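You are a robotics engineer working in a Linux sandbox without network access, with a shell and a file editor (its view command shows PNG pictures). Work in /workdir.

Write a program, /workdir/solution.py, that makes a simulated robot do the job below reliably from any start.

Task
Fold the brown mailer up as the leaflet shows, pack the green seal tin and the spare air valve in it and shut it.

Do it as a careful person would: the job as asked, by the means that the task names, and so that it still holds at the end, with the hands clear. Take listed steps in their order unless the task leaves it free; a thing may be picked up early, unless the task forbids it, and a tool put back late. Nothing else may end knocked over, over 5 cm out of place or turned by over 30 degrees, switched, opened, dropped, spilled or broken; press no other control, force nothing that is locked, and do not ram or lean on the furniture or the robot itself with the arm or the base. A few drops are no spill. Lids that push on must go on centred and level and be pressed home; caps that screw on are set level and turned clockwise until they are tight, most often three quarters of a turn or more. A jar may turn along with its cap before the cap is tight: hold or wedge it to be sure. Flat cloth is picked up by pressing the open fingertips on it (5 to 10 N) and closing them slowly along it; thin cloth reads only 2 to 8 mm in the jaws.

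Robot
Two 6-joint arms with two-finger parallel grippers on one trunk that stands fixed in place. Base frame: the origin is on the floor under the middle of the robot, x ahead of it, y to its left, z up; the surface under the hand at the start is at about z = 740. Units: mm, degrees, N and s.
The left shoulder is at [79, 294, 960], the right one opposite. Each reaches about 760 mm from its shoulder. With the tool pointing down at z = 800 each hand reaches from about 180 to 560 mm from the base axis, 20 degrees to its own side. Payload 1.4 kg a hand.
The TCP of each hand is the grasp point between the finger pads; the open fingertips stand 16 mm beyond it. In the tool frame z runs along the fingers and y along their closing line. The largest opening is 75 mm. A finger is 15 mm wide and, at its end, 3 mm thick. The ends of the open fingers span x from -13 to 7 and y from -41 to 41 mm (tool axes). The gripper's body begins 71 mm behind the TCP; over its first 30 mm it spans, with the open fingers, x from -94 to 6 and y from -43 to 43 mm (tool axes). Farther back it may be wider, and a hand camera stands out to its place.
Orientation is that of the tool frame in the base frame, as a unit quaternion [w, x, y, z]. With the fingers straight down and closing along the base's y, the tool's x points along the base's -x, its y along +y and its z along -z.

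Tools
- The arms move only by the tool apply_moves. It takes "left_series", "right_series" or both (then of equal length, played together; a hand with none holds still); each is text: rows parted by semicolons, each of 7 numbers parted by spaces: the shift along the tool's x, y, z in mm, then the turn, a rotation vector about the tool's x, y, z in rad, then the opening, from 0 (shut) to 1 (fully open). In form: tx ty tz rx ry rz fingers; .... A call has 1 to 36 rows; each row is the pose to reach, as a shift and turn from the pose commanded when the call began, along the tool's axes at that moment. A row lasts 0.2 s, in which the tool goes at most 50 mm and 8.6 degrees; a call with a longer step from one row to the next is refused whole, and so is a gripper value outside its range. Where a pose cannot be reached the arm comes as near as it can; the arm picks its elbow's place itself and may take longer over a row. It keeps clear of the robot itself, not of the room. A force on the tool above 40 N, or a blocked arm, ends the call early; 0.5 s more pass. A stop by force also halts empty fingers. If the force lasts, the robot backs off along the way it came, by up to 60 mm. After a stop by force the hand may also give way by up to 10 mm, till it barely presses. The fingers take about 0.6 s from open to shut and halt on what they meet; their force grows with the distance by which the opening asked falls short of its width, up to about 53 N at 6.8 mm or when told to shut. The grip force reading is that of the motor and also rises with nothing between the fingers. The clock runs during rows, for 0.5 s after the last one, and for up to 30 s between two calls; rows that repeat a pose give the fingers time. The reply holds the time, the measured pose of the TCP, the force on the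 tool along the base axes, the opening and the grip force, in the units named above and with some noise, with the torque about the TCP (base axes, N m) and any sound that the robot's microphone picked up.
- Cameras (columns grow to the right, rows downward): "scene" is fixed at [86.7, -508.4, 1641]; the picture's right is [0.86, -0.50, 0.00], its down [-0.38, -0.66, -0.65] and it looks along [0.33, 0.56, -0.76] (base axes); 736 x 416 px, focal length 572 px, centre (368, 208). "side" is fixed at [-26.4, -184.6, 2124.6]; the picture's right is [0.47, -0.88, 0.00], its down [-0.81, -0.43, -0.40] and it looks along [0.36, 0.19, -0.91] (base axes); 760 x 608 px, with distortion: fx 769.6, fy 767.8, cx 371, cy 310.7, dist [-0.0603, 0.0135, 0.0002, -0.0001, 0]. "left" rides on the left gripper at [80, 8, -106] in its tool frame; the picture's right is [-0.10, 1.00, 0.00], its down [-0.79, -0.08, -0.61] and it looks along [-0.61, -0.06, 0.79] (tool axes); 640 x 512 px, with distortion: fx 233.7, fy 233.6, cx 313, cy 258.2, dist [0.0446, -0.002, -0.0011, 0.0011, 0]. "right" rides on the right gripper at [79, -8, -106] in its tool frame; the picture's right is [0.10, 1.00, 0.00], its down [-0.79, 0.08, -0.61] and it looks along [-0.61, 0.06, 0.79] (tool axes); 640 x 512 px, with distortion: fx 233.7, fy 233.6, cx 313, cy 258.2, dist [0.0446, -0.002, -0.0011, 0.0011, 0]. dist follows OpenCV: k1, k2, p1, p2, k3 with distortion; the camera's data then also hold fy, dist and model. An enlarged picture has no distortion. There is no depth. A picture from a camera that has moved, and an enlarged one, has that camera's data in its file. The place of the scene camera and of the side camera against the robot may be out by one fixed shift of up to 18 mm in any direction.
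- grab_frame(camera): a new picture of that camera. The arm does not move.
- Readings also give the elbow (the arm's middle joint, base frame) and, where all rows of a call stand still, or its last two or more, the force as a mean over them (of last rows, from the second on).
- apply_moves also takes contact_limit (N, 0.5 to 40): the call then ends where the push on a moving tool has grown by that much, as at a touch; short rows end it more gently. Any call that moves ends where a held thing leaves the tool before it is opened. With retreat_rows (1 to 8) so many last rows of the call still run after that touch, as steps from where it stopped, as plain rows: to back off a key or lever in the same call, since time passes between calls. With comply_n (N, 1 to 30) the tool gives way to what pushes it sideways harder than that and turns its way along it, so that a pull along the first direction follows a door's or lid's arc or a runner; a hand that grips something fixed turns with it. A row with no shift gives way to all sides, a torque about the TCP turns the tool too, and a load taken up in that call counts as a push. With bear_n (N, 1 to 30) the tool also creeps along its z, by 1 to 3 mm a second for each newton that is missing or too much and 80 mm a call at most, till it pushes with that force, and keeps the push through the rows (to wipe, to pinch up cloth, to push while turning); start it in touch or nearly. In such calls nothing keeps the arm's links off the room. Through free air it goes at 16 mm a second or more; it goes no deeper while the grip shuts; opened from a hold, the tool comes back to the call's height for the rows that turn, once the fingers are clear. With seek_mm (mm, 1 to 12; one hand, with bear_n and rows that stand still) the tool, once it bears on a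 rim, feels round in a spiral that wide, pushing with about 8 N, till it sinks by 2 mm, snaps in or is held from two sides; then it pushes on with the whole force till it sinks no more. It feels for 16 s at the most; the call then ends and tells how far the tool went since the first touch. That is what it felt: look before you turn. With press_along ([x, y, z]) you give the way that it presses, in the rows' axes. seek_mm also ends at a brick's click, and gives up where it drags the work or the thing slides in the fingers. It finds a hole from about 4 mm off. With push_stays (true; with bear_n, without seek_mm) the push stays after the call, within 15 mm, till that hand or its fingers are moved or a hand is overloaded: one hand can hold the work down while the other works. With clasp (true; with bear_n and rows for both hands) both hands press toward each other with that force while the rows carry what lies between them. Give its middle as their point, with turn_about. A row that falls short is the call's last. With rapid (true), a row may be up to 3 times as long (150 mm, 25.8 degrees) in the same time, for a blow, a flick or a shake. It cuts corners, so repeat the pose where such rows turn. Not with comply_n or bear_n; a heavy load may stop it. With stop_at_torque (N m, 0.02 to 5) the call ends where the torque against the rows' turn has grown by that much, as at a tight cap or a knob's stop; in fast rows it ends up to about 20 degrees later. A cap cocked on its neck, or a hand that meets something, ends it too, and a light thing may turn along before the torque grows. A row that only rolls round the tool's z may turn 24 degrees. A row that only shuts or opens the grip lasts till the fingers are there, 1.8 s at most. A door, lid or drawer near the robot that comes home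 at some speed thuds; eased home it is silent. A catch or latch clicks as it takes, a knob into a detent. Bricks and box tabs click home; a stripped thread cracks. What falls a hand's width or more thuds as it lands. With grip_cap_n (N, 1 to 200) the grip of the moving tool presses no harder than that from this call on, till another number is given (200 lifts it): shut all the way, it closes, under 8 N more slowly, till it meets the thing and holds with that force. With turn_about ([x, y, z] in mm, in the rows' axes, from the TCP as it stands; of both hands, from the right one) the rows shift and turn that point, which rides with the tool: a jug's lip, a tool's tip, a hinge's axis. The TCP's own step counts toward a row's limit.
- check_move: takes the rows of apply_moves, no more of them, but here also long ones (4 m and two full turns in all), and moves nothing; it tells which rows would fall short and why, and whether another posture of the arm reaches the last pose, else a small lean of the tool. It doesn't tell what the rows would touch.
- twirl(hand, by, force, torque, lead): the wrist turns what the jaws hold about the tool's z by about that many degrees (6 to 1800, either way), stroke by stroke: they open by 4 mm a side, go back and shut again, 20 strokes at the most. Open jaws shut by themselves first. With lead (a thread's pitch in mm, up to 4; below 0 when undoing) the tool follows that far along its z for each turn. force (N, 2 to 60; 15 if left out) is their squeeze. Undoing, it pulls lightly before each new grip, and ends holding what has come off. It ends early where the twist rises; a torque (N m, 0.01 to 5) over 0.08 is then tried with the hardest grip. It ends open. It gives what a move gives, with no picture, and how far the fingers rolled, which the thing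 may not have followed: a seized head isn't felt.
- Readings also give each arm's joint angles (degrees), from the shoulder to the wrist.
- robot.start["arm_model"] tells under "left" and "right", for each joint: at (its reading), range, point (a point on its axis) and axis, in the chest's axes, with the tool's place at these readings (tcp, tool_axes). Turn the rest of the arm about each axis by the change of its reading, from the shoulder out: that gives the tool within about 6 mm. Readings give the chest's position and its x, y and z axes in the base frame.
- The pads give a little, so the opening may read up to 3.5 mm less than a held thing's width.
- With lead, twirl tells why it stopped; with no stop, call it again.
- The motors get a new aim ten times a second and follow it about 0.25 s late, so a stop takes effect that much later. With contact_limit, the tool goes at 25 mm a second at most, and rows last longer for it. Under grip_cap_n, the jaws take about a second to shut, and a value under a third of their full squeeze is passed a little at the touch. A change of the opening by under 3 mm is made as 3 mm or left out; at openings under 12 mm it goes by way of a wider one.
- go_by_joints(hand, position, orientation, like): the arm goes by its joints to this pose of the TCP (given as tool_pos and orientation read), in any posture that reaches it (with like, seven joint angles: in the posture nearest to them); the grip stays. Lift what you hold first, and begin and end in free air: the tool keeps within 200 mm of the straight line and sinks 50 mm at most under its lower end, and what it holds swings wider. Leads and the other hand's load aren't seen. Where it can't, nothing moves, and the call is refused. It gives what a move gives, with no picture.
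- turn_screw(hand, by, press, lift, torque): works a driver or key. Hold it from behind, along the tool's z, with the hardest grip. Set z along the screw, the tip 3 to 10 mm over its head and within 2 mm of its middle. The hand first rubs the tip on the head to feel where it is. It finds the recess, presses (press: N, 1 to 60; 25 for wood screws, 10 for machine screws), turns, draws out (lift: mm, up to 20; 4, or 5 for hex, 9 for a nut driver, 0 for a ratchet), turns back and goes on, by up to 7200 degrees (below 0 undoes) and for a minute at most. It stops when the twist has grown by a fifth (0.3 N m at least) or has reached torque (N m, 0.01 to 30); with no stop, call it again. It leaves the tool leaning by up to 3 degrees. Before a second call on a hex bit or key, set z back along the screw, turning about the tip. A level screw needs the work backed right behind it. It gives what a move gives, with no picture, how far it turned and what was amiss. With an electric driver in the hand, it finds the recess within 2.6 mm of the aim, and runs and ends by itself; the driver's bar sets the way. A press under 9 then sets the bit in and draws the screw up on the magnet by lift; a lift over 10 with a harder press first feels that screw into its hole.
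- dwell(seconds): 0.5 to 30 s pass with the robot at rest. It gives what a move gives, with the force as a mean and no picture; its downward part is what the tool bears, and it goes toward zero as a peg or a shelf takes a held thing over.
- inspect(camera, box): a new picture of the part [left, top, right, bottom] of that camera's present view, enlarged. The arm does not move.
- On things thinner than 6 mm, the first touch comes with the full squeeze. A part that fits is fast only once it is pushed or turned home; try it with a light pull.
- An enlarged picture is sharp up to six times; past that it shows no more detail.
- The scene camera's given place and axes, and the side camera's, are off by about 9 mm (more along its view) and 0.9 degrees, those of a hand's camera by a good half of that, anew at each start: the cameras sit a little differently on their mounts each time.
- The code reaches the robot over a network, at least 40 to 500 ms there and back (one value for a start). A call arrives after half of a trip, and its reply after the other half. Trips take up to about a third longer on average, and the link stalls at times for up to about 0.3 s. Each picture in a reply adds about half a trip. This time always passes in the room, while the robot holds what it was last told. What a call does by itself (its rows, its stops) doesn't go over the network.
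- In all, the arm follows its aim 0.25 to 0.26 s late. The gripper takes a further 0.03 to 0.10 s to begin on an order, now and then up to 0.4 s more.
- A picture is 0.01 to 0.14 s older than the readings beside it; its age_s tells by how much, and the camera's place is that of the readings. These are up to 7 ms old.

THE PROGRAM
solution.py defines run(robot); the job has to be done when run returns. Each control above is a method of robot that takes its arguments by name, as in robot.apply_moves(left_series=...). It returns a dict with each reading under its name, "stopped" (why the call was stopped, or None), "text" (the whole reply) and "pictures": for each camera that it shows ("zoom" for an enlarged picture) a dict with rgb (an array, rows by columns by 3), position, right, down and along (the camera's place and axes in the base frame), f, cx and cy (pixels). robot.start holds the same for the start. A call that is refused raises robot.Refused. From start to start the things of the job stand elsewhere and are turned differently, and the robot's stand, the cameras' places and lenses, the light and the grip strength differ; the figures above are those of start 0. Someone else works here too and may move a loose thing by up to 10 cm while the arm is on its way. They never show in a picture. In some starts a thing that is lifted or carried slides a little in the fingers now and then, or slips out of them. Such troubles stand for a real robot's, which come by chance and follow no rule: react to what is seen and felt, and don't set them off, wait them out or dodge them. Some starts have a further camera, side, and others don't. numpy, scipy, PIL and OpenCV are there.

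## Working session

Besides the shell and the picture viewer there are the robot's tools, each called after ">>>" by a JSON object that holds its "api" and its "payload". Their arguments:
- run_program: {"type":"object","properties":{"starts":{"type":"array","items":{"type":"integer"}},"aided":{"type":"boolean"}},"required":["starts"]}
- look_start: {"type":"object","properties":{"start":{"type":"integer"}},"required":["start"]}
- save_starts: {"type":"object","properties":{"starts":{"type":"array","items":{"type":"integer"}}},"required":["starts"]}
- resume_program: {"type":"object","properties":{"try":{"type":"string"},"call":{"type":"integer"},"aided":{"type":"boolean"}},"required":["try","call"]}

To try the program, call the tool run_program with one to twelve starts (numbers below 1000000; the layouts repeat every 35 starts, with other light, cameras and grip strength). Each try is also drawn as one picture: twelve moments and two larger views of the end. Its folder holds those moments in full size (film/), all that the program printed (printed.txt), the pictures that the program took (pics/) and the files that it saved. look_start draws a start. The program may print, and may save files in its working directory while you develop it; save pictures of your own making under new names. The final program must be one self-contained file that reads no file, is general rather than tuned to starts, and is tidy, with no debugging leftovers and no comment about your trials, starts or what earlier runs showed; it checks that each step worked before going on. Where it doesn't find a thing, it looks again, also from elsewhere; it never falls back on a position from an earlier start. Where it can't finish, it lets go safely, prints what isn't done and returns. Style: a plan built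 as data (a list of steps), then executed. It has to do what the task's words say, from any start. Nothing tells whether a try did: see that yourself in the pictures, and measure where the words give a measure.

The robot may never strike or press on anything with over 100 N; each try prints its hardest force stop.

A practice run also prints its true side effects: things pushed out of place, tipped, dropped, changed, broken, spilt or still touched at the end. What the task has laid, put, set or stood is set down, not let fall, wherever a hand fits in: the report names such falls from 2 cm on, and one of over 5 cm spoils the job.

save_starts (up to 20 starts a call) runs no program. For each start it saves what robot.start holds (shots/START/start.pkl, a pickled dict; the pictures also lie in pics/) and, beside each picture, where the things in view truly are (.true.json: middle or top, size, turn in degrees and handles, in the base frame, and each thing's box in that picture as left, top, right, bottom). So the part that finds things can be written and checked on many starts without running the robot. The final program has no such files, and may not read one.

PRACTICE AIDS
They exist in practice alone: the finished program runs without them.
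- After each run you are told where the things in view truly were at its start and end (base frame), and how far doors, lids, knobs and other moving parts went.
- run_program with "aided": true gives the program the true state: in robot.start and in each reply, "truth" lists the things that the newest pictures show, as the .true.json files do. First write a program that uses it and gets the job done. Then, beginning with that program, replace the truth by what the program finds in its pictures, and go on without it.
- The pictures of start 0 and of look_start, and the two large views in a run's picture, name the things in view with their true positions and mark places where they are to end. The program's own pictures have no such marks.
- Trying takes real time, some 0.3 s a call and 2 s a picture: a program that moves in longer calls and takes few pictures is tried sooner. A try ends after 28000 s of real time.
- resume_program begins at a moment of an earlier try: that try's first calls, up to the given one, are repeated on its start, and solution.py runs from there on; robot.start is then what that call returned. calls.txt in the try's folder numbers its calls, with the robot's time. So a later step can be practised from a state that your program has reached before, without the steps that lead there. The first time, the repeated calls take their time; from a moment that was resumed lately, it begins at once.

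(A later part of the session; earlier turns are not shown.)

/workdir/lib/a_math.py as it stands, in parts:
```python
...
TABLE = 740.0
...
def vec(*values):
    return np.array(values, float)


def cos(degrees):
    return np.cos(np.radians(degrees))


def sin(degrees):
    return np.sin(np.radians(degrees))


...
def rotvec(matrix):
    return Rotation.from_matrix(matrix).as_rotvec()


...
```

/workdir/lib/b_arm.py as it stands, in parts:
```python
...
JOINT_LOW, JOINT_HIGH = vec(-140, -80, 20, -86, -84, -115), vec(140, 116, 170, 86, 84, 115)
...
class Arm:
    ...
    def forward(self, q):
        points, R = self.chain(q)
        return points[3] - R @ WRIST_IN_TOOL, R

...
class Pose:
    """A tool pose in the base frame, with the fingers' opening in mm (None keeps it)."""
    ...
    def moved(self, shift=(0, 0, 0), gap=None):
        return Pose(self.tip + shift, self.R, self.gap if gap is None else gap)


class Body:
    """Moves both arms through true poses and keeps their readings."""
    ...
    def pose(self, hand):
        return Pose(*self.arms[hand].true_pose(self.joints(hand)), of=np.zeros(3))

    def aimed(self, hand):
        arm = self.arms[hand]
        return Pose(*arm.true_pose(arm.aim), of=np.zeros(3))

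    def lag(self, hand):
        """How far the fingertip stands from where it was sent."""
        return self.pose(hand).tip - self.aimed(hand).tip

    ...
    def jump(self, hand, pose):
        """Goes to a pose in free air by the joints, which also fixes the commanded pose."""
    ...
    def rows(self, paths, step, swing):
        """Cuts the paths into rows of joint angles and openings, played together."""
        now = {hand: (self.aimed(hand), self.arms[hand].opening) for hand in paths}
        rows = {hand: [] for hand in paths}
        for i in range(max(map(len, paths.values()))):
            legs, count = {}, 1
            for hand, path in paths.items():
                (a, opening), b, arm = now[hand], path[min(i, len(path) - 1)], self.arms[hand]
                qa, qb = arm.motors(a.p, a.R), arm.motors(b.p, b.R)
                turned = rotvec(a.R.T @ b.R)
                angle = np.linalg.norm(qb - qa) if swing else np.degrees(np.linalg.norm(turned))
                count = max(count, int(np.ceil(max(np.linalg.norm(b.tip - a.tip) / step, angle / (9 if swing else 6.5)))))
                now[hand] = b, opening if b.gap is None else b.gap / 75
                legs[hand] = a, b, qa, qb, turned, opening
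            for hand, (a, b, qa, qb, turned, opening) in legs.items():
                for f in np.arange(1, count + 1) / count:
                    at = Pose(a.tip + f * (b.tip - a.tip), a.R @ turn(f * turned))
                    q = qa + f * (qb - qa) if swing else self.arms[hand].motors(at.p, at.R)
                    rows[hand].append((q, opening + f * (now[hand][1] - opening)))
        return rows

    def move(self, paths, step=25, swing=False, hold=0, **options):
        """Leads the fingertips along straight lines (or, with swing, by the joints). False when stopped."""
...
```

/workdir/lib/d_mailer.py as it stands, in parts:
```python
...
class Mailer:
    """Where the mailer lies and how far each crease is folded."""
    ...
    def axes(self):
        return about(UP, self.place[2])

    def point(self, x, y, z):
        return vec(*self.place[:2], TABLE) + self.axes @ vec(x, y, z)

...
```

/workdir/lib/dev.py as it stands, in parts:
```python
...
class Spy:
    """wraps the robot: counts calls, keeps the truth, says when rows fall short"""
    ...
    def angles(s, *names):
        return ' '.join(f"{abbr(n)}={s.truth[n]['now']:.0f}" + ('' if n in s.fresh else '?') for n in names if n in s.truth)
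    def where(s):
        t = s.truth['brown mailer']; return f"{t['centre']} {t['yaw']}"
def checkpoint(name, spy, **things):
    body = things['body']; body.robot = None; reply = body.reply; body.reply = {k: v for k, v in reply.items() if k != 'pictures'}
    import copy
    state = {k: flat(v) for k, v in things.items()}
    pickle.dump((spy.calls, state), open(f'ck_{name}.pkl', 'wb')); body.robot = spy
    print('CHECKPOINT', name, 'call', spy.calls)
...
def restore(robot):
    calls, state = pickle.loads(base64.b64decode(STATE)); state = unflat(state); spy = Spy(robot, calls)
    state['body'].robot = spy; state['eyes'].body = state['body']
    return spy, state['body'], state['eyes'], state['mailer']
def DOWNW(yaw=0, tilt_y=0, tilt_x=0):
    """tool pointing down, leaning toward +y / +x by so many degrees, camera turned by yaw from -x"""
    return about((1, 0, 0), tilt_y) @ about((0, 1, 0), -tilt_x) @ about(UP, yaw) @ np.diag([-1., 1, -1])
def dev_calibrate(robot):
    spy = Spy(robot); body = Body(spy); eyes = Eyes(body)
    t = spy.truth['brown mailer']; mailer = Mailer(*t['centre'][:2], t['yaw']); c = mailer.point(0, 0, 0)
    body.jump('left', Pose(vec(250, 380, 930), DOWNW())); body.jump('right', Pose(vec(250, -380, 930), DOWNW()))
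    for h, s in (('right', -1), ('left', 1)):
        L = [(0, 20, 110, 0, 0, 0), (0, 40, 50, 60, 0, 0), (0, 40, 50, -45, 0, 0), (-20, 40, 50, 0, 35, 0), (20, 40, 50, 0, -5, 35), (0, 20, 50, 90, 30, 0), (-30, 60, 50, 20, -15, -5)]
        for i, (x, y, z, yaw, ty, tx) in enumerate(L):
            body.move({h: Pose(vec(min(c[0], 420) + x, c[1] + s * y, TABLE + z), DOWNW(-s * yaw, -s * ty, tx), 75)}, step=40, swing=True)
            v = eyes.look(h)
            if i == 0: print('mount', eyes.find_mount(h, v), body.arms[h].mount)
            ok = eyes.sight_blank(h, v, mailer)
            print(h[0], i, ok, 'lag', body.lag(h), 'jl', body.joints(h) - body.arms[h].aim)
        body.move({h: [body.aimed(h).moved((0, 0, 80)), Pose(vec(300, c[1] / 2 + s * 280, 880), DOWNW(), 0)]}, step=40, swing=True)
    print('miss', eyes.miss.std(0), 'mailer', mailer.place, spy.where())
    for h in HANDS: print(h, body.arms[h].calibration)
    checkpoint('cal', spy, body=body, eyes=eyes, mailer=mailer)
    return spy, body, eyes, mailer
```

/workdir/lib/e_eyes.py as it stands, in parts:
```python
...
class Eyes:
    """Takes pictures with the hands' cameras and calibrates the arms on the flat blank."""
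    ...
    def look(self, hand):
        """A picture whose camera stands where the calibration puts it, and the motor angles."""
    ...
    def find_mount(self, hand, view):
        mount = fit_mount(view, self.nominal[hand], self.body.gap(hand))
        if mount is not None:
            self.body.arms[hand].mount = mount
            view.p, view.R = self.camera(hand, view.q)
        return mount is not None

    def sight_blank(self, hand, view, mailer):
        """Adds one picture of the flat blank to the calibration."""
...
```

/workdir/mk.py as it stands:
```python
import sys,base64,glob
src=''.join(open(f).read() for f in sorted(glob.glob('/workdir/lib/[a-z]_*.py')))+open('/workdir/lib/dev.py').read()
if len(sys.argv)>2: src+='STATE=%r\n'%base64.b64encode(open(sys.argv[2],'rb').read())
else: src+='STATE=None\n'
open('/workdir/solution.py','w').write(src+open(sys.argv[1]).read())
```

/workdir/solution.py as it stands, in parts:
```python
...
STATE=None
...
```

>>> {"api": "run_program", "payload": {"starts": [1,16,2], "aided": true}}

```text
start 1: the program ran to its end; ended at 44 s after 32 calls; force stops 0; side effects: none; picture: runs/020_start1/film.png
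truly, at the start (base frame, mm): brown mailer middle [463.0, 10.0, 741.0], turned -89.0 degrees; green seal tin middle [416.0, 336.0, 748.0], turned -95.0 degrees; brown mailer inside top [467.0, 10.0, 743.0], turned -89.0 degrees; spare air valve middle [572.0, -295.0, 749.0], turned 50.0 degrees; brown mailer left front ear middle [381.0, 121.0, 741.0], turned to -0.0 degrees (shut 90.0, open 0.0); brown mailer left wall top middle [461.0, 168.0, 741.0], turned to -0.0 degrees (shut 90.0, open 0.0); brown mailer left outer wall middle [461.0, 134.0, 741.0], turned to -0.0 degrees (shut 90.0, open 0.0); brown mailer left inner wall middle [461.0, 201.0, 741.0], turned to -0.0 degrees (shut 90.0, open 0.0); brown mailer front wall middle [381.0, 9.0, 741.0], turned to 0.0 degrees (shut 90.0, open 0.0); brown mailer left back ear middle [542.0, 123.0, 741.0], turned to 0.0 degrees (shut 90.0, open 0.0); brown mailer right front ear middle [383.0, -104.0, 741.0], turned to -0.0 degrees (shut 90.0, open 0.0); brown mailer back wall middle [545.0, 11.0, 741.0], turned to -0.0 degrees (shut 90.0, open 0.0); brown mailer right inner wall middle [465.0, -181.0, 741.0], turned to -0.0 degrees (shut 90.0, open 0.0); brown mailer right outer wall middle [464.0, -114.0, 741.0], turned to -0.0 degrees (shut 90.0, open 0.0); brown mailer left lid wing middle [624.0, 116.0, 741.0], turned to 0.0 degrees (shut 90.0, open 0.0); brown mailer right wall top middle [464.0, -148.0, 741.0], turned to -0.0 degrees (shut 90.0, open 0.0)
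truly, at the end (base frame, mm): brown mailer middle [463.0, 10.0, 741.0], turned -89.0 degrees; green seal tin middle [416.0, 336.0, 748.0], turned -95.0 degrees; brown mailer inside top [467.0, 10.0, 743.0], turned -89.0 degrees; spare air valve middle [572.0, -295.0, 749.0], turned 50.0 degrees; brown mailer front wall middle [381.0, 9.0, 741.0], turned to 0.0 degrees (shut 90.0, open 0.0); brown mailer right front ear middle [383.0, -104.0, 741.0], turned to -0.0 degrees (shut 90.0, open 0.0); brown mailer right outer wall middle [464.0, -114.0, 741.0], turned to -0.0 degrees (shut 90.0, open 0.0); brown mailer right wall top middle [464.0, -148.0, 741.0], turned to -0.0 degrees (shut 90.0, open 0.0); brown mailer right inner wall middle [465.0, -181.0, 741.0], turned to -0.0 degrees (shut 90.0, open 0.0); brown mailer back wall middle [545.0, 11.0, 741.0], turned to -0.0 degrees (shut 90.0, open 0.0); brown mailer right back ear middle [544.0, -102.0, 741.0], turned to 0.0 degrees (shut 90.0, open 0.0); brown mailer left front ear middle [381.0, 121.0, 741.0], turned to -0.0 degrees (shut 90.0, open 0.0); brown mailer left outer wall middle [461.0, 134.0, 741.0], turned to -0.0 degrees (shut 90.0, open 0.0); brown mailer left wall top middle [461.0, 168.0, 741.0], turned to -0.0 degrees (shut 90.0, open 0.0); brown mailer left inner wall middle [461.0, 201.0, 741.0], turned to -0.0 degrees (shut 90.0, open 0.0); brown mailer left back ear middle [542.0, 123.0, 741.0], turned to 0.0 degrees (shut 90.0, open 0.0)
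truly, parts that move: brown mailer left front ear turns from 90 (shut) to 0 (open) degrees: -0 at the start, -0 to -0 on the way, -0 at the end; brown mailer left wall top turns from 90 (shut) to 0 (open) degrees: -0 at the start, -0 to -0 on the way, -0 at the end; brown mailer left outer wall turns from 90 (shut) to 0 (open) degrees: -0 at the start, -0 to -0 on the way, -0 at the end; brown mailer left inner wall turns from 90 (shut) to 0 (open) degrees: -0 at the start, -0 to -0 on the way, -0 at the end; brown mailer front wall turns from 90 (shut) to 0 (open) degrees: 0 at the start, 0 to 0 on the way, 0 at the end; brown mailer left back ear turns from 90 (shut) to 0 (open) degrees: 0 at the start, 0 to 0 on the way, 0 at the end; brown mailer right front ear turns from 90 (shut) to 0 (open) degrees: -0 at the start, -0 to -0 on the way, -0 at the end; brown mailer back wall turns from 90 (shut) to 0 (open) degrees: -0 at the start, -0 to -0 on the way, -0 at the end
mount True [-5.5 -2.1  2.2  0.2  0.4 -0.2]
r 0 True lag [-0.7  0.6 -0. ] jl [ 0.  -0.2  0.4 -0.3  0.3 -0.6]
r 1 True lag [-3.8  0.6  1. ] jl [-0.  -0.1 -0.   0.5  0.2  3.4]
r 2 True lag [-4.1  1.6 -0.6] jl [ 0.5  0.8 -1.3  0.6  0.3 -6.7]
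r 3 True lag [-3.7 -1.9 -1.8] jl [ 0.2 -0.3  0.6  0.4 -0.9  1. ]
r 4 True lag [-3.6  2.1 -2.9] jl [-0.1  0.   0.3 -0.1  1.6  0. ]
r 5 True lag [ 0.7  0.1 -0.2] jl [ 0.1  0.  -0.1 -0.3 -0.6  1.3]
r 6 True lag [ 1.8  1.1 -0.5] jl [-0.  -0.2  0.3 -0.7  0.1 -0.9]
   SHORT 17 right hand out of reach, approached as far as the arm can: row 2 (row 2: joint 4 at its end (1 is at the shoulder); short by 9.0 mm and 0.0 degrees)
   SHORT 18 left hand out of reach, approached as far as the arm can: row 10 (row 10: the arm would meet the other arm; short by 19.0 mm and 0.0 degrees)
mount True [ 0.5  6.1 -0.6 -0.4 -0.  -0.1]
l 0 True lag [  4.1 124.1  45.6] jl [ 14.3 -16.   17.6  -1.5  -0.4  14.6]
   SHORT 20 left hand out of reach, approached as far as the arm can: row 1 (row 1: the arm would meet the other arm; short by 10.0 mm and 8.0 degrees)
l 1 True lag [  3.6 106.8 108.7] jl [ 17.1 -16.8   4.6  12.5   0.8 -41.2]
   SHORT 22 left hand out of reach, approached as far as the arm can: row 11 (row 11: the arm would meet the other arm; short by 3.0 mm and 6.0 degrees)
l 2 True lag [ -1.8 101.3 109.3] jl [ 12.4 -22.3  10.   13.    1.5 -28.1]
l 3 True lag [  4.7  93.3 108. ] jl [  7.9 -37.5  25.5  -4.3  21.4 -44.9]
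   SHORT 26 left hand out of reach, approached as far as the arm can: row 6 (row 6: the arm would meet the other arm; short by 4.0 mm and 3.0 degrees)
l 4 True lag [ -7.5 114.2 102.1] jl [ 13.8 -12.3 -10.   40.1   2.  -41.9]
l 5 True lag [  3.6 111.   97.5] jl [ 14.1 -25.8  16.   -2.7   7.5 -41.2]
l 6 True lag [-10.6  70.8 101.8] jl [ 19.3 -21.5  16.9   5.6 -16.9 -27.1]
   SHORT 32 left hand out of reach, approached as far as the arm can: row 1 (row 1: joint 4 at its end (1 is at the shoulder); short by 11.0 mm and 0.0 degrees)
miss [1.8 1.6 1.2 2.1 1.4 3.6] mailer [460.4   8.3 -89.9] [463.0, 10.0, 741.0] -89.0
left [-0.5 -0.2 -0.4  0.5  1.1  1.1 -0.1  0.3  1.3  0.5  0.1 -1.5]
right [ 0.2 -0.1  0.5  0.5 -1.7 -0.7  0.1 -0.4  0.9  2.6  1.4 -0.8]
CHECKPOINT cal call 32

start 16: the program ran to its end; ended at 48 s after 32 calls; force stops 0; side effects: none; picture: runs/020_start16/film.png
truly, at the start (base frame, mm): brown mailer middle [403.0, -91.0, 741.0], turned -87.0 degrees; green seal tin middle [362.0, 218.0, 748.0], turned -40.0 degrees; brown mailer inside top [407.0, -91.0, 743.0], turned -87.0 degrees; spare air valve middle [377.0, -400.0, 749.0], turned -174.0 degrees; brown mailer right front ear middle [329.0, -208.0, 741.0], turned to -0.0 degrees (shut 90.0, open 0.0); brown mailer right inner wall middle [414.0, -281.0, 741.0], turned to -0.0 degrees (shut 90.0, open 0.0); brown mailer right wall top middle [412.0, -249.0, 741.0], turned to -0.0 degrees (shut 90.0, open 0.0); brown mailer right outer wall middle [410.0, -215.0, 741.0], turned to -0.0 degrees (shut 90.0, open 0.0); brown mailer left front ear middle [316.0, 17.0, 741.0], turned to -0.0 degrees (shut 90.0, open 0.0); brown mailer right back ear middle [490.0, -199.0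, 741.0], turned to 0.0 degrees (shut 90.0, open 0.0); brown mailer left wall top middle [394.0, 67.0, 741.0], turned to -0.0 degrees (shut 90.0, open 0.0); brown mailer left inner wall middle [392.0, 100.0, 741.0], turned to -0.0 degrees (shut 90.0, open 0.0); brown mailer left outer wall middle [396.0, 33.0, 741.0], turned to -0.0 degrees (shut 90.0, open 0.0); brown mailer front wall middle [321.0, -96.0, 741.0], turned to 0.0 degrees (shut 90.0, open 0.0); brown mailer left back ear middle [477.0, 26.0, 741.0], turned to 0.0 degrees (shut 90.0, open 0.0); brown mailer back wall middle [485.0, -86.0, 741.0], turned to -0.0 degrees (shut 90.0, open 0.0)
truly, at the end (base frame, mm): brown mailer middle [403.0, -91.0, 741.0], turned -87.0 degrees; green seal tin middle [362.0, 218.0, 748.0], turned -40.0 degrees; brown mailer inside top [407.0, -91.0, 743.0], turned -87.0 degrees; spare air valve middle [377.0, -400.0, 749.0], turned -174.0 degrees; brown mailer left front ear middle [316.0, 17.0, 741.0], turned to -0.0 degrees (shut 90.0, open 0.0); brown mailer left outer wall middle [396.0, 33.0, 741.0], turned to -0.0 degrees (shut 90.0, open 0.0); brown mailer front wall middle [321.0, -96.0, 741.0], turned to 0.0 degrees (shut 90.0, open 0.0); brown mailer left wall top middle [394.0, 67.0, 741.0], turned to -0.0 degrees (shut 90.0, open 0.0); brown mailer left inner wall middle [392.0, 100.0, 741.0], turned to -0.0 degrees (shut 90.0, open 0.0); brown mailer left back ear middle [477.0, 26.0, 741.0], turned to 0.0 degrees (shut 90.0, open 0.0); brown mailer back wall middle [485.0, -86.0, 741.0], turned to -0.0 degrees (shut 90.0, open 0.0); brown mailer right front ear middle [329.0, -208.0, 741.0], turned to -0.0 degrees (shut 90.0, open 0.0); brown mailer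 right inner wall middle [414.0, -281.0, 741.0], turned to -0.0 degrees (shut 90.0, open 0.0); brown mailer right wall top middle [412.0, -249.0, 741.0], turned to -0.0 degrees (shut 90.0, open 0.0); brown mailer right outer wall middle [410.0, -215.0, 741.0], turned to -0.0 degrees (shut 90.0, open 0.0); brown mailer left lid wing middle [559.0, 22.0, 741.0], turned to 0.0 degrees (shut 90.0, open 0.0)
truly, parts that move: brown mailer right front ear turns from 90 (shut) to 0 (open) degrees: -0 at the start, -0 to -0 on the way, -0 at the end; brown mailer right inner wall turns from 90 (shut) to 0 (open) degrees: -0 at the start, -0 to -0 on the way, -0 at the end; brown mailer right wall top turns from 90 (shut) to 0 (open) degrees: -0 at the start, -0 to -0 on the way, -0 at the end; brown mailer right outer wall turns from 90 (shut) to 0 (open) degrees: -0 at the start, -0 to -0 on the way, -0 at the end; brown mailer left front ear turns from 90 (shut) to 0 (open) degrees: -0 at the start, -0 to -0 on the way, -0 at the end; brown mailer right back ear turns from 90 (shut) to 0 (open) degrees: 0 at the start, 0 to 0 on the way, 0 at the end; brown mailer left wall top turns from 90 (shut) to 0 (open) degrees: -0 at the start, -0 to -0 on the way, -0 at the end; brown mailer left inner wall turns from 90 (shut) to 0 (open) degrees: -0 at the start, -0 to -0 on the way, -0 at the end
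mount True [ 1.8 -0.3 -8.3 -0.1  0.7 -0.4]
r 0 True lag [ 1.1  0.8 -0.4] jl [-0.  -0.2  0.4 -0.7  0.3 -0.4]
r 1 True lag [-2.4  0.5  0.1] jl [-0.2  0.1 -0.2  0.4  0.4  3.1]
r 2 True lag [-5.4  0.4 -0.8] jl [  0.9   0.7  -0.9   0.1   0.4 -12.2]
r 3 True lag [-2.  -1.6 -1.4] jl [ 0.1 -0.2  0.3  0.3 -0.9  0.9]
r 4 True lag [-4.8  2.2 -2.5] jl [ 0.1 -0.1  0.4  0.2  1.2  0.1]
r 5 True lag [ 1.4 -1.  -0.2] jl [ 0.   0.1 -0.2 -0.1 -0.6  1.1]
r 6 True lag [ 1.3  0.  -0.1] jl [-0.1  0.  -0.1 -0.2 -0.1 -0. ]
mount True [ 6.5  2.5 -6.2  0.2  0.4  0.3]
l 0 True lag [-0.9  0.7  0.7] jl [ 0.1 -3.7  7.3 -3.7 -0.2  0.4]
l 1 True lag [ 0.7 -2.4  3.6] jl [ 0.3 -0.5  0.1 -0.3 -0.2 -4. ]
l 2 True lag [-1.9  0.5 -0.8] jl [-0.1  0.3 -0.3  0.4  0.   1.3]
l 3 True lag [-1.1  0.6 -1.2] jl [-0.   0.1 -0.   0.3  0.  -0. ]
l 4 True lag [-1.7 -2.3 -0.3] jl [ 0.  -0.2  0.2 -0.2 -1.  -0.2]
l 5 True lag [ 0.5  2.  -1.9] jl [ 0.1 -0.   0.5 -0.5  0.6 -1. ]
   SHORT 30 left hand out of reach, approached as far as the arm can: row 15 (row 15: joint 4 at its end (1 is at the shoulder); short by 6.0 mm and 5.0 degrees)
l 6 True lag [ 4.  -3.9 -2.6] jl [ 0.3 -6.5 12.8 -9.  -1.6  4.5]
   SHORT 32 left hand out of reach, approached as far as the arm can: row 1 (row 1: joint 4 at its end (1 is at the shoulder); short by 11.0 mm and 0.0 degrees)
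miss [1.9 1.9 0.9 2.8 2.  6.5] mailer [407.3 -88.5 -86. ] [403.0, -91.0, 741.0] -87.0
left [ 1.   0.5 -0.8  1.4 -0.1 -2.5 -0.1  0.7  1.2  1.1  0.7 -0.8]
right [ 0.6 -0.9  0.7 -1.6 -0.4 -3.1  0.1 -0.   1.3  0.8  1.1  0.2]
CHECKPOINT cal call 32

start 2: the program ran to its end; ended at 54 s after 32 calls; force stops 0; side effects: none; picture: runs/020_start2/film.png
truly, at the start (base frame, mm): brown mailer middle [374.0, 7.0, 741.0], turned -99.0 degrees; green seal tin middle [331.0, 299.0, 748.0], turned -179.0 degrees; brown mailer inside top [378.0, 6.0, 743.0], turned -99.0 degrees; spare air valve middle [314.0, -303.0, 749.0], turned 92.0 degrees; brown mailer left front ear middle [313.0, 131.0, 741.0], turned to -0.0 degrees (shut 90.0, open 0.0); brown mailer left outer wall middle [394.0, 129.0, 741.0], turned to -0.0 degrees (shut 90.0, open 0.0); brown mailer left wall top middle [400.0, 162.0, 741.0], turned to -0.0 degrees (shut 90.0, open 0.0); brown mailer left inner wall middle [405.0, 195.0, 741.0], turned to -0.0 degrees (shut 90.0, open 0.0); brown mailer front wall middle [293.0, 20.0, 741.0], turned to 0.0 degrees (shut 90.0, open 0.0); brown mailer right front ear middle [276.0, -91.0, 741.0], turned to -0.0 degrees (shut 90.0, open 0.0); brown mailer left back ear middle [472.0, 104.0, 741.0], turned to 0.0 degrees (shut 90.0, open 0.0); brown mailer right outer wall middle [354.0, -116.0, 741.0], turned to -0.0 degrees (shut 90.0, open 0.0); brown mailer right wall top middle [348.0, -149.0, 741.0], turned to -0.0 degrees (shut 90.0, open 0.0); brown mailer right inner wall middle [343.0, -182.0, 741.0], turned to -0.0 degrees (shut 90.0, open 0.0); brown mailer back wall middle [455.0, -7.0, 741.0], turned to -0.0 degrees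 (shut 90.0, open 0.0); brown mailer right back ear middle [435.0, -118.0, 741.0], turned to 0.0 degrees (shut 90.0, open 0.0)
truly, at the end (base frame, mm): brown mailer middle [374.0, 7.0, 741.0], turned -99.0 degrees; green seal tin middle [331.0, 299.0, 748.0], turned -179.0 degrees; brown mailer inside top [378.0, 6.0, 743.0], turned -99.0 degrees; spare air valve middle [314.0, -303.0, 749.0], turned 92.0 degrees; brown mailer right inner wall middle [343.0, -182.0, 741.0], turned to -0.0 degrees (shut 90.0, open 0.0); brown mailer left inner wall middle [405.0, 195.0, 741.0], turned to -0.0 degrees (shut 90.0, open 0.0); brown mailer right wall top middle [348.0, -149.0, 741.0], turned to -0.0 degrees (shut 90.0, open 0.0); brown mailer left wall top middle [400.0, 162.0, 741.0], turned to -0.0 degrees (shut 90.0, open 0.0); brown mailer left front ear middle [313.0, 131.0, 741.0], turned to -0.0 degrees (shut 90.0, open 0.0); brown mailer right outer wall middle [354.0, -116.0, 741.0], turned to -0.0 degrees (shut 90.0, open 0.0); brown mailer left outer wall middle [394.0, 129.0, 741.0], turned to -0.0 degrees (shut 90.0, open 0.0); brown mailer right front ear middle [276.0, -91.0, 741.0], turned to -0.0 degrees (shut 90.0, open 0.0); brown mailer right back ear middle [435.0, -118.0, 741.0], turned to 0.0 degrees (shut 90.0, open 0.0); leaflet middle [578.0, 344.0, 873.0], turned -85.0 degrees; brown mailer left back ear middle [472.0, 104.0, 741.0], turned to 0.0 degrees (shut 90.0, open 0.0); brown mailer front wall middle [293.0, 20.0, 741.0], turned to 0.0 degrees (shut 90.0, open 0.0)
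truly, parts that move: brown mailer left front ear turns from 90 (shut) to 0 (open) degrees: -0 at the start, -0 to -0 on the way, -0 at the end; brown mailer left outer wall turns from 90 (shut) to 0 (open) degrees: -0 at the start, -0 to -0 on the way, -0 at the end; brown mailer left wall top turns from 90 (shut) to 0 (open) degrees: -0 at the start, -0 to -0 on the way, -0 at the end; brown mailer left inner wall turns from 90 (shut) to 0 (open) degrees: -0 at the start, -0 to -0 on the way, -0 at the end; brown mailer front wall turns from 90 (shut) to 0 (open) degrees: 0 at the start, 0 to 0 on the way, 0 at the end; brown mailer right front ear turns from 90 (shut) to 0 (open) degrees: -0 at the start, -0 to -0 on the way, -0 at the end; brown mailer left back ear turns from 90 (shut) to 0 (open) degrees: 0 at the start, 0 to 0 on the way, 0 at the end; brown mailer right outer wall turns from 90 (shut) to 0 (open) degrees: -0 at the start, -0 to -0 on the way, -0 at the end
mount True [ 3.1 -1.   7.9 -0.4  1.  -0.6]
r 0 True lag [2.  4.4 0.3] jl [ 0.1  0.2 -0.6 -0.5  0.4 -0.2]
r 1 True lag [-3.2 -0.5  0.2] jl [-0.1 -0.   0.1  0.4  0.1  3. ]
r 2 True lag [-6.4  0.6 -0.5] jl [  0.9   0.8  -1.3   0.4   0.3 -11.2]
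r 3 True lag [-2.3 -2.2 -2.2] jl [ 0.1 -0.   0.3  0.5 -0.9  0.9]
r 4 True lag [0.1 5.8 0.7] jl [-0.1  0.  -0.4 -0.3  1.5  0.1]
r 5 True lag [ 0.2 -0.7 -0.8] jl [ 0.1  0.3 -0.4  0.4 -0.6  0.9]
r 6 True lag [ 1.5  1.1 -0.5] jl [-0.1 -0.  -0.  -0.4  0.3 -0.7]
mount True [ 6.3 -0.2 -2.3 -0.4  0.2  0.3]
l 0 True lag [ 2.9 -2.3 -0.2] jl [ 0.1  0.2 -0.4 -0.5 -0.3  0.4]
l 1 True lag [-2.8  0.9 -1.1] jl [-0.  -0.   0.4  0.  -0.1 -1.1]
l 2 True lag [-7.6  0.2 -1.2] jl [-0.8  0.9 -1.1  0.2 -0.4 12.9]
l 3 True lag [-2.6  1.8 -1.6] jl [-0.2 -0.1  0.3  0.5  0.9 -0.9]
l 4 True lag [-1.5 -4.9  0.6] jl [-0.1  0.  -0.5  0.4 -1.2 -0.3]
l 5 True lag [ 0.1 -0.1 -0.2] jl [-0.1  0.1 -0.2  0.2  0.4 -0.4]
l 6 True lag [0.8 0.  0.2] jl [ 0.1 -0.2  0.2 -0.3 -0.1  0.4]
miss [1.3 1.1 1.1 1.2 0.4 1.8] mailer [369.2   9.9 -98.2] [374.0, 7.0, 741.0] -99.0
left [ 0.7 -0.5  0.5  1.8  1.6 -5.2 -0.1  0.2  0.8  2.  -0.6 -0.5]
right [ 1.6 -0.2  0.2 -0.4 -2.7 -2.5  0.  -0.   0.8  2.   0.8 -2. ]
CHECKPOINT cal call 32
```

```bash
cd /workdir; ls runs | tail -3; ls runs/020_start1; tail -5 runs/020_start1/calls.txt
```

```text
020_start1
020_start16
020_start2
calls.txt
ck_cal.pkl
film
film.png
pics
printed.txt
solution.py
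28 39.4 s apply_moves
29 39.5 s grab_frame
30 42.8 s apply_moves
31 42.9 s grab_frame
32 44.0 s apply_moves
```

```bash
cd /workdir; python3 - <<'E'
import json,glob,numpy as np
for s in range(35):
    T={}
    for f in glob.glob(f'shots/{s}/pics/*.true.json'):
        for t in json.load(open(f))['things']: T[t['name']]=t
    o=f'{s:2d} '
    for n in ('brown mailer','leaflet','green seal tin','spare air valve'):
        t=T.get(n); o+=f"{n[:3]} {t['centre'][0]:4.0f} {t['centre'][1]:4.0f} {t['yaw']:4.0f} | " if t else f'{n[:3]}     --         | '
    print(o)
print(T['leaflet'],T['spare air valve'],T['green seal tin'],[k for k in T if 'mailer' not in k])
E
```

```text
 0 bro  429   30 -123 | lea  645  404  -76 | gre  399  383  162 | spa  586 -223   81 | 
 1 bro  463   10  -89 | lea     --         | gre  416  336  -95 | spa  572 -295   50 | 
 2 bro  374    7  -99 | lea     --         | gre  331  299 -179 | spa  314 -303   92 | 
 3 bro  447  -25  -82 | lea     --         | gre  506  349   11 | spa  421 -317   23 | 
 4 bro  363   24 -116 | lea     --         | gre  402  334   90 | spa  393 -202  169 | 
 5 bro  429  -55  -80 | lea     --         | gre  387  261  145 | spa  538 -284   16 | 
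 6 bro  385    5  -42 | lea     --         | gre  461  377  -12 | spa  457 -215   40 | 
 7 bro  457  -72  -95 | lea     --         | gre  393  269  175 | spa  323 -233   28 | 
 8 bro  367  -88  -74 | lea     --         | gre  231  227  -59 | spa  278 -334 -161 | 
 9 bro  471   15 -128 | lea     --         | gre  407  452   66 | spa  476 -233   -9 | 
10 bro  517   24   73 | lea     --         | gre  496  315 -101 | spa  716 -259  -33 | 
11 bro  380   34   -6 | lea     --         | gre  268  343 -163 | spa  412 -256   95 | 
12 bro  520    1   47 | lea  642  448  -87 | gre  412  335  -68 | spa  388 -264  -17 | 
13 bro  457  -48  -74 | lea     --         | gre  434  250  112 | spa  337 -290 -144 | 
14 bro  387 -119 -116 | lea     --         | gre  337  240   -3 | spa  399 -327  -96 | 
15 bro  469   28 -122 | lea     --         | gre  503  329  103 | spa  429 -306  146 | 
16 bro  403  -91  -87 | lea     --         | gre  362  218  -40 | spa  377 -400 -174 | 
17 bro  478   32 -171 | lea     --         | gre  373  213   -3 | spa  382 -257  108 | 
18 bro  490 -124  119 | lea     --         | gre  311  140 -163 | spa  452 -477  -10 | 
19 bro  422 -174  -24 | lea     --         | gre  275  237  -75 | spa  301 -398   10 | 
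20 bro  322   16   44 | lea  536  449  -81 | gre  316  313 -160 | spa  352 -162   10 | 
21 bro  329   74 -108 | lea  626  452  -84 | gre  417  387  -47 | spa  565 -144    9 | 
22 bro  489  186   13 | lea     --         | gre  543  441  146 | spa  455 -147  176 | 
23 bro  352   67   -2 | lea     --         | gre  358  433  112 | spa  497 -167 -153 | 
24 bro  364   32   26 | lea     --         | gre  476  313 -151 | spa  350 -280 -175 | 
25 bro  519   11   59 | lea     --         | gre  512  458    0 | spa  598 -277 -143 | 
26 bro  412  -95 -125 | lea     --         | gre  382  186   98 | spa  428 -342  -18 | 
27 bro  319    9 -111 | lea     --         | gre  302  305   34 | spa  460 -228  169 | 
28 bro  399    3 -129 | lea     --         | gre  481  292 -169 | spa  271 -236   94 | 
29 bro  479  -64   42 | lea     --         | gre  459  358 -131 | spa  514 -292 -132 | 
30 bro  440   57  -81 | lea     --         | gre  500  421  -48 | spa  576  -81    7 | 
31 bro  419  -37   47 | lea     --         | gre  404  312   -4 | spa  396 -347   24 | 
32 bro  468   74  -65 | lea     --         | gre  494  482 -166 | spa  664 -114 -169 | 
33 bro  404   35 -115 | lea     --         | gre  362  298  155 | spa  414 -302   -6 | 
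34 bro  275   27 -107 | lea  588  402  -90 | gre  394  297   74 | spa  466 -250   15 | 
{'name': 'leaflet', 'centre': [588.0, 402.0, 873.0], 'size': [420.0, 193.0, 265.0], 'yaw': -90.0, 'tilt': 0, 'foot_top_z': [740.0, 1005.0], 'box': [53, 262, 378, 524]} {'name': 'spare air valve', 'centre': [466.0, -250.0, 749.0], 'size': [68.0, 33.0, 19.0], 'yaw': 15.0, 'tilt': 0, 'foot_top_z': [740.0, 759.0]} {'name': 'green seal tin', 'centre': [394.0, 297.0, 748.0], 'size': [53.0, 53.0, 17.0], 'yaw': 74.0, 'tilt': 0, 'foot_top_z': [740.0, 757.0], 'box': [114, 219, 163, 256]} ['green seal tin', 'spare air valve', 'leaflet']
```

```bash
cd /workdir; python3 - <<'E'
import re
s=open('lib/b_arm.py').read()
s=s.replace("""                angle = np.linalg.norm(qb - qa) if swing else np.degrees(np.linalg.norm(turned))
                count = max(count, int(np.ceil(max(np.linalg.norm(b.tip - a.tip) / step, angle / (9 if swing else 6.5)))))
""","""                way, angle = np.linalg.norm(b.tip - a.tip), np.degrees(np.linalg.norm(turned))
                if swing:
                    stations = [arm.forward(qa + f * (qb - qa)) for f in np.linspace(0, 1, 7)]
                    way = 6 * max(np.linalg.norm(v[0] - u[0]) for u, v in zip(stations, stations[1:]))
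                    angle = 6 * np.degrees(max(np.linalg.norm(rotvec(u[1].T @ v[1])) for u, v in zip(stations, stations[1:])))
                count = max(count, int(np.ceil(max(way / step, angle / 6.5))))
""")
open('lib/b_arm.py','w').write(s)
s=open('lib/dev.py').read()
s=s.replace("def checkpoint(","""_rows = Body.rows
def rows_checked(self, paths, step, swing):
    rows = _rows(self, paths, step, swing)
    for h, row in rows.items():
        Q = np.array([q for q, _ in row]); sl = np.minimum(Q - JOINT_LOW, JOINT_HIGH - Q)
        if sl.min() < 0: print('   LIMIT', h, 'joint', sl.min(0).argmin() + 1, Q[sl.min(1).argmin()])
    return rows
Body.rows = rows_checked
def checkpoint(""")
a=s.index("def dev_calibrate")
s=s[:a]+'''def dev_calibrate(robot):
    spy = Spy(robot); body = Body(spy); eyes = Eyes(body)
    t = spy.truth['brown mailer']; mailer = Mailer(*t['centre'][:2], t['yaw']); c = mailer.point(0, 0, 0)
    park = lambda s: Pose(vec(320, s * 330, 880), DOWNW(), 75)
    body.jump('left', park(1)); body.jump('right', park(-1))
    for h, s in (('right', -1), ('left', 1)):
        L = [(0, 20, 110, 0, 0, 0), (0, 40, 50, -45, 0, 0), (-20, 40, 50, 0, 35, 0), (0, 20, 50, 90, 30, 0), (0, 40, 50, 60, 0, 0), (20, 40, 50, 0, -5, 35), (-60, 70, 50, 20, -15, -5)]
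        for i, (x, y, z, yaw, ty, tx) in enumerate(L):
            body.move({h: Pose(vec(min(c[0], 410) + x, s * max(y + s * c[1], y - 20), TABLE + z), DOWNW(-s * yaw, -s * ty, tx), 75)}, step=40, swing=True, hold=1)
            v = eyes.look(h)
            if i == 0 and not eyes.find_mount(h, v): print('no mount')
            if not eyes.sight_blank(h, v, mailer): print('no fit', h, i)
        body.move({h: [body.aimed(h).moved((0, 0, 50)), park(s).moved(gap=0)]}, step=40, swing=True)
    print('miss', eyes.miss.std(0), 'mailer', mailer.place, spy.where())
    checkpoint('cal', spy, body=body, eyes=eyes, mailer=mailer)
    return spy, body, eyes, mailer
def begin(robot):
    return restore(robot) if STATE else dev_calibrate(robot)
'''
open('lib/dev.py','w').write(s)
E
cat > src/x2.py <<'E'
def run(robot):
    spy, body, eyes, m = begin(robot)
    def st(tag):
        eyes.look('right'); print(tag, m.axes.T @ body.lag('right'), spy.angles('front','right front ear','left front ear','right outer'), spy.where())
    hold=lambda z: m.pose((-65,30,z),(sin(25),0,-cos(25)),(0,-1,0),0)
    tip=lambda y,z,t=0: m.pose((45,y,z),(0,sin(t),-cos(t)),(1,0,0),0)
    body.move({'right':tip(-128,60),'left':hold(60)},step=40,swing=True)
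    body.move({'right':[tip(-128,15),tip(-128,-3)],'left':[hold(15),hold(-8)]},step=10)
    body.move({'right':tip(-92,-2)},step=6); body.move({'right':tip(-92,8)},step=1)
    arc=lambda a,t=0,pre=24,dz=2: tip(-51.5-61*cos(a)-3+pre,61*sin(a)+dz,t)
    body.move({'right':[arc(a) for a in (15,25,35,45)]},step=6); st('45')
    body.move({'right':[tip(-130,50,0),tip(-135,20,35),tip(-135,5,35)]},step=15); st(' rel')
    body.move({'right':tip(-100,5,35)},step=8)
    sw=lambda a,r=42,t=35: tip(-51.5-r*cos(a)-4*sin(a),r*sin(a)-3*cos(a)+2,t)
    a0=20
    for a in (90,90,130,155,172,190):
        body.move({'right':[sw(k) for k in np.linspace(a0,a,8)]},step=10); st(f'a{a}')
        body.move({'right':[sw(k,46) for k in np.linspace(a,a0,8)]},step=15); st('   rel')
E
python3 mk.py src/x2.py
```

```text
(no output)
```

>>> {"api": "run_program", "payload": {"starts": [5,2], "aided": true}}

```text
start 5: the program ran to its end; ended at 113 s after 65 calls; force stops 2, the hardest at 58 N; side effects: parcel is still touched; picture: runs/021_start5/film.png
truly, at the start (base frame, mm): brown mailer middle [429.0, -55.0, 741.0], turned -80.0 degrees; green seal tin middle [387.0, 261.0, 748.0], turned 145.0 degrees; brown mailer inside top [433.0, -54.0, 743.0], turned -80.0 degrees; spare air valve middle [538.0, -284.0, 749.0], turned 16.0 degrees; brown mailer left front ear middle [330.0, 41.0, 741.0], turned to -0.0 degrees (shut 90.0, open 0.0); brown mailer left wall top middle [401.0, 100.0, 741.0], turned to -0.0 degrees (shut 90.0, open 0.0); brown mailer left outer wall middle [407.0, 67.0, 741.0], turned to -0.0 degrees (shut 90.0, open 0.0); brown mailer left inner wall middle [395.0, 133.0, 741.0], turned to -0.0 degrees (shut 90.0, open 0.0);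 brown mailer front wall middle [348.0, -69.0, 741.0], turned to 0.0 degrees (shut 90.0, open 0.0); brown mailer left back ear middle [488.0, 70.0, 741.0], turned to 0.0 degrees (shut 90.0, open 0.0); brown mailer back wall middle [510.0, -41.0, 741.0], turned to -0.0 degrees (shut 90.0, open 0.0); brown mailer right front ear middle [369.0, -180.0, 741.0], turned to -0.0 degrees (shut 90.0, open 0.0); brown mailer right outer wall middle [451.0, -177.0, 741.0], turned to -0.0 degrees (shut 90.0, open 0.0); brown mailer left lid wing middle [570.0, 76.0, 741.0], turned to 0.0 degrees (shut 90.0, open 0.0); brown mailer right inner wall middle [463.0, -243.0, 741.0], turned to -0.0 degrees (shut 90.0, open 0.0); brown mailer right wall top middle [457.0, -210.0, 741.0], turned to -0.0 degrees (shut 90.0, open 0.0)
truly, at the end (base frame, mm): brown mailer middle [448.0, -61.0, 741.0], turned -79.0 degrees; green seal tin middle [387.0, 261.0, 748.0], turned 145.0 degrees; brown mailer inside top [452.0, -61.0, 743.0], turned -79.0 degrees; spare air valve middle [538.0, -285.0, 749.0], turned 15.0 degrees; brown mailer left outer wall middle [424.0, 60.0, 742.0], turned to 0.0 degrees (shut 90.0, open 0.0); brown mailer front wall middle [368.0, -77.0, 742.0], turned to 0.8 degrees (shut 90.0, open 0.0); brown mailer left back ear middle [505.0, 65.0, 742.0], turned to 0.0 degrees (shut 90.0, open 0.0); brown mailer left wall top middle [418.0, 93.0, 742.0], turned to -0.0 degrees (shut 90.0, open 0.0); brown mailer right front ear middle [391.0, -187.0, 742.0], turned to 0.0 degrees (shut 90.0, open 0.0); brown mailer back wall middle [529.0, -45.0, 742.0], turned to 0.0 degrees (shut 90.0, open 0.0); brown mailer left front ear middle [347.0, 33.0, 742.0], turned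 to 0.0 degrees (shut 90.0, open 0.0); brown mailer left inner wall middle [411.0, 126.0, 742.0], turned to -0.0 degrees (shut 90.0, open 0.0); brown mailer right outer wall middle [472.0, -183.0, 742.0], turned to 0.0 degrees (shut 90.0, open 0.0); brown mailer left lid wing middle [587.0, 73.0, 742.0], turned to 0.0 degrees (shut 90.0, open 0.0); brown mailer lid middle [608.0, -30.0, 742.0], turned to -0.0 degrees (shut 90.0, open 0.0); brown mailer right wall top middle [479.0, -216.0, 742.0], turned to -0.0 degrees (shut 90.0, open 0.0)
truly, parts that move: brown mailer left front ear turns from 90 (shut) to 0 (open) degrees: -0 at the start, -0 to -0 on the way, 0 at the end; brown mailer left wall top turns from 90 (shut) to 0 (open) degrees: -0 at the start, -0 to -0 on the way, -0 at the end; brown mailer left outer wall turns from 90 (shut) to 0 (open) degrees: -0 at the start, -0 to -0 on the way, 0 at the end; brown mailer left inner wall turns from 90 (shut) to 0 (open) degrees: -0 at the start, -0 to -0 on the way, -0 at the end; brown mailer front wall turns from 90 (shut) to 0 (open) degrees: 0 at the start, 0 to 4.2 on the way, 0.8 at the end; brown mailer left back ear turns from 90 (shut) to 0 (open) degrees: 0 at the start, 0 to 0 on the way, 0 at the end; brown mailer back wall turns from 90 (shut) to 0 (open) degrees: -0 at the start, -0 to -0 on the way, 0 at the end; brown mailer right front ear turns from 90 (shut) to 0 (open) degrees: -0 at the start, -0 to -0 on the way, 0 at the end
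miss [0.9 1.6 0.8 1.1 1.  1. ] mailer [427.8 -51.8 -79.8] [429.0, -55.0, 741.0] -80.0
CHECKPOINT cal call 32
45 [-4.5 -2.   0.3] front=1 RFE=0 LFE=0 RO=0 [432.0, -62.0, 741.0] -79.0
 rel [ 9.1 -9.1 -2.2] front=1 RFE=0 LFE=0 RO=0 [432.0, -63.0, 741.0] -79.0
   STOP 41 stopped in row 3 (right hand): the force on the tool passed its limit at 58 N (the readings are from after the
   STOP 42 stopped in row 3 (right hand): the force on the tool passed its limit at 54 N (the readings are from after the
a90 [0. 0. 0.] front=1 RFE=0 LFE=0 RO=0 [432.0, -64.0, 741.0] -79.0
   rel [ 5.5 -1.7 -1.6] front=1 RFE=0 LFE=0 RO=0 [432.0, -65.0, 741.0] -79.0
a90 [0.8 2.  0.4] front=1 RFE=0 LFE=0 RO=0 [432.0, -65.0, 741.0] -79.0
   rel [ 3.6 -1.3 -2.5] front=1 RFE=0 LFE=0 RO=0 [432.0, -65.0, 741.0] -79.0
a130 [0.5 4.  1.1] front=1 RFE=0 LFE=0 RO=0 [432.0, -65.0, 741.0] -78.0
   rel [ 5.9 -1.6 -1.3] front=1 RFE=0 LFE=0 RO=0 [432.0, -65.0, 741.0] -78.0
a155 [ 2.8  2.9 -0.4] front=1 RFE=0 LFE=0 RO=0 [432.0, -65.0, 741.0] -78.0
   rel [ 5.  -0.5 -1.2] front=1 RFE=0 LFE=0 RO=0 [432.0, -65.0, 741.0] -78.0
a172 [2.1 2.9 0.8] front=1 RFE=0 LFE=0 RO=0 [432.0, -65.0, 741.0] -78.0
   rel [ 3.9 -1.4 -2.6] front=1 RFE=0 LFE=0 RO=0 [432.0, -65.0, 741.0] -78.0
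a190 [ 0.1 10.8  9. ] front=1 RFE=0 LFE=0 RO=0 [446.0, -62.0, 741.0] -79.0
   rel [ 3.6 -1.3 -2. ] front=1 RFE=0 LFE=0 RO=0 [448.0, -61.0, 741.0] -79.0

start 2: the program ran to its end; ended at 112 s after 65 calls; force stops 0; side effects: parcel is still touched; picture: runs/021_start2/film.png
truly, at the start (base frame, mm): brown mailer middle [374.0, 7.0, 741.0], turned -99.0 degrees; green seal tin middle [331.0, 299.0, 748.0], turned -179.0 degrees; brown mailer inside top [378.0, 6.0, 743.0], turned -99.0 degrees; spare air valve middle [314.0, -303.0, 749.0], turned 92.0 degrees; brown mailer left front ear middle [313.0, 131.0, 741.0], turned to -0.0 degrees (shut 90.0, open 0.0); brown mailer left outer wall middle [394.0, 129.0, 741.0], turned to -0.0 degrees (shut 90.0, open 0.0); brown mailer left wall top middle [400.0, 162.0, 741.0], turned to -0.0 degrees (shut 90.0, open 0.0); brown mailer left inner wall middle [405.0, 195.0, 741.0], turned to -0.0 degrees (shut 90.0, open 0.0); brown mailer front wall middle [293.0, 20.0, 741.0], turned to 0.0 degrees (shut 90.0, open 0.0); brown mailer right front ear middle [276.0, -91.0, 741.0], turned to -0.0 degrees (shut 90.0, open 0.0); brown mailer left back ear middle [472.0, 104.0, 741.0], turned to 0.0 degrees (shut 90.0, open 0.0); brown mailer right outer wall middle [354.0, -116.0, 741.0], turned to -0.0 degrees (shut 90.0, open 0.0); brown mailer right wall top middle [348.0, -149.0, 741.0], turned to -0.0 degrees (shut 90.0, open 0.0); brown mailer right inner wall middle [343.0, -182.0, 741.0], turned to -0.0 degrees (shut 90.0, open 0.0); brown mailer back wall middle [455.0, -7.0, 741.0], turned to -0.0 degrees (shut 90.0, open 0.0); brown mailer right back ear middle [435.0, -118.0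, 741.0], turned to 0.0 degrees (shut 90.0, open 0.0)
truly, at the end (base frame, mm): brown mailer middle [376.0, 1.0, 741.0], turned -97.0 degrees; green seal tin middle [331.0, 299.0, 748.0], turned -179.0 degrees; brown mailer inside top [380.0, 1.0, 743.0], turned -97.0 degrees; spare air valve middle [314.0, -303.0, 749.0], turned 92.0 degrees; brown mailer front wall middle [295.0, 12.0, 742.0], turned to 0.8 degrees (shut 90.0, open 0.0); brown mailer left outer wall middle [392.0, 124.0, 742.0], turned to 0.0 degrees (shut 90.0, open 0.0); brown mailer left back ear middle [471.0, 102.0, 742.0], turned to 0.0 degrees (shut 90.0, open 0.0); brown mailer right front ear middle [282.0, -100.0, 742.0], turned to 0.0 degrees (shut 90.0, open 0.0); brown mailer back wall middle [458.0, -10.0, 741.0], turned to 0.0 degrees (shut 90.0, open 0.0); brown mailer left wall top middle [397.0, 158.0, 742.0], turned to -0.0 degrees (shut 90.0, open 0.0); brown mailer left front ear middle [311.0, 123.0, 742.0], turned to -0.0 degrees (shut 90.0, open 0.0); brown mailer left inner wall middle [401.0, 190.0, 742.0], turned to -0.0 degrees (shut 90.0, open 0.0); brown mailer right outer wall middle [360.0, -122.0, 742.0], turned to 0.0 degrees (shut 90.0, open 0.0); brown mailer left lid wing middle [551.0, 83.0, 742.0], turned to 0.0 degrees (shut 90.0, open 0.0); brown mailer lid middle [537.0, -20.0, 742.0], turned to -0.0 degrees (shut 90.0, open 0.0); brown mailer right wall top middle [356.0, -155.0, 742.0], turned to -0.0 degrees (shut 90.0, open 0.0)
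truly, parts that move: brown mailer left front ear turns from 90 (shut) to 0 (open) degrees: -0 at the start, -0 to -0 on the way, -0 at the end; brown mailer left outer wall turns from 90 (shut) to 0 (open) degrees: -0 at the start, -0 to -0 on the way, 0 at the end; brown mailer left wall top turns from 90 (shut) to 0 (open) degrees: -0 at the start, -0 to -0 on the way, -0 at the end; brown mailer left inner wall turns from 90 (shut) to 0 (open) degrees: -0 at the start, -0 to -0 on the way, -0 at the end; brown mailer front wall turns from 90 (shut) to 0 (open) degrees: 0 at the start, 0 to 4 on the way, 0.8 at the end; brown mailer right front ear turns from 90 (shut) to 0 (open) degrees: -0 at the start, -0 to -0 on the way, 0 at the end; brown mailer left back ear turns from 90 (shut) to 0 (open) degrees: 0 at the start, 0 to 0 on the way, 0 at the end; brown mailer right outer wall turns from 90 (shut) to 0 (open) degrees: -0 at the start, -0 to -0 on the way, 0 at the end
miss [1.  1.4 0.7 1.3 0.6 0.9] mailer [368.2   9.7 -98.3] [374.0, 7.0, 741.0] -99.0
CHECKPOINT cal call 32
45 [-2.5 -2.9  0.9] front=1 RFE=0 LFE=0 RO=0 [377.0, 3.0, 741.0] -97.0
   SHORT 39 right hand out of reach, approached as far as the arm can: row 9 (row 9: the arm would meet the robot's body; short by 7.0 mm and 6.0 degrees)
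 rel [ 1.7  1.1 23.4] front=1 RFE=0 LFE=0 RO=0 [377.0, 2.0, 741.0] -97.0
a90 [-3.9  9.3 11. ] front=1 RFE=0 LFE=0 RO=0 [376.0, 2.0, 741.0] -97.0
   rel [ 1.8  2.4 16.2] front=1 RFE=0 LFE=0 RO=0 [376.0, 2.0, 741.0] -97.0
a90 [-3.9 10.  10.8] front=1 RFE=0 LFE=0 RO=0 [376.0, 2.0, 741.0] -97.0
   rel [ 2.   2.7 15.7] front=1 RFE=0 LFE=0 RO=0 [376.0, 2.0, 741.0] -97.0
a130 [-2.7  5.7  1.9] front=1 RFE=0 LFE=0 RO=0 [376.0, 2.0, 741.0] -97.0
   rel [ 1.9  1.9 16.3] front=1 RFE=0 LFE=0 RO=0 [376.0, 2.0, 741.0] -97.0
a155 [-3.3  2.9  0.5] front=1 RFE=0 LFE=0 RO=0 [376.0, 2.0, 741.0] -97.0
   rel [ 1.4  2.6 16.8] front=1 RFE=0 LFE=-0 RO=0 [376.0, 2.0, 741.0] -97.0
a172 [-3.7  0.3 -0.2] front=1 RFE=0 LFE=-0 RO=0 [376.0, 1.0, 741.0] -97.0
   rel [ 1.2  2.6 16. ] front=1 RFE=0 LFE=-0 RO=0 [376.0, 1.0, 741.0] -97.0
a190 [-1.8 -2.   7. ] front=1 RFE=0 LFE=-0 RO=0 [376.0, 1.0, 741.0] -97.0
   rel [ 1.9  3.  16.4] front=1 RFE=0 LFE=-0 RO=0 [376.0, 1.0, 741.0] -97.0
```

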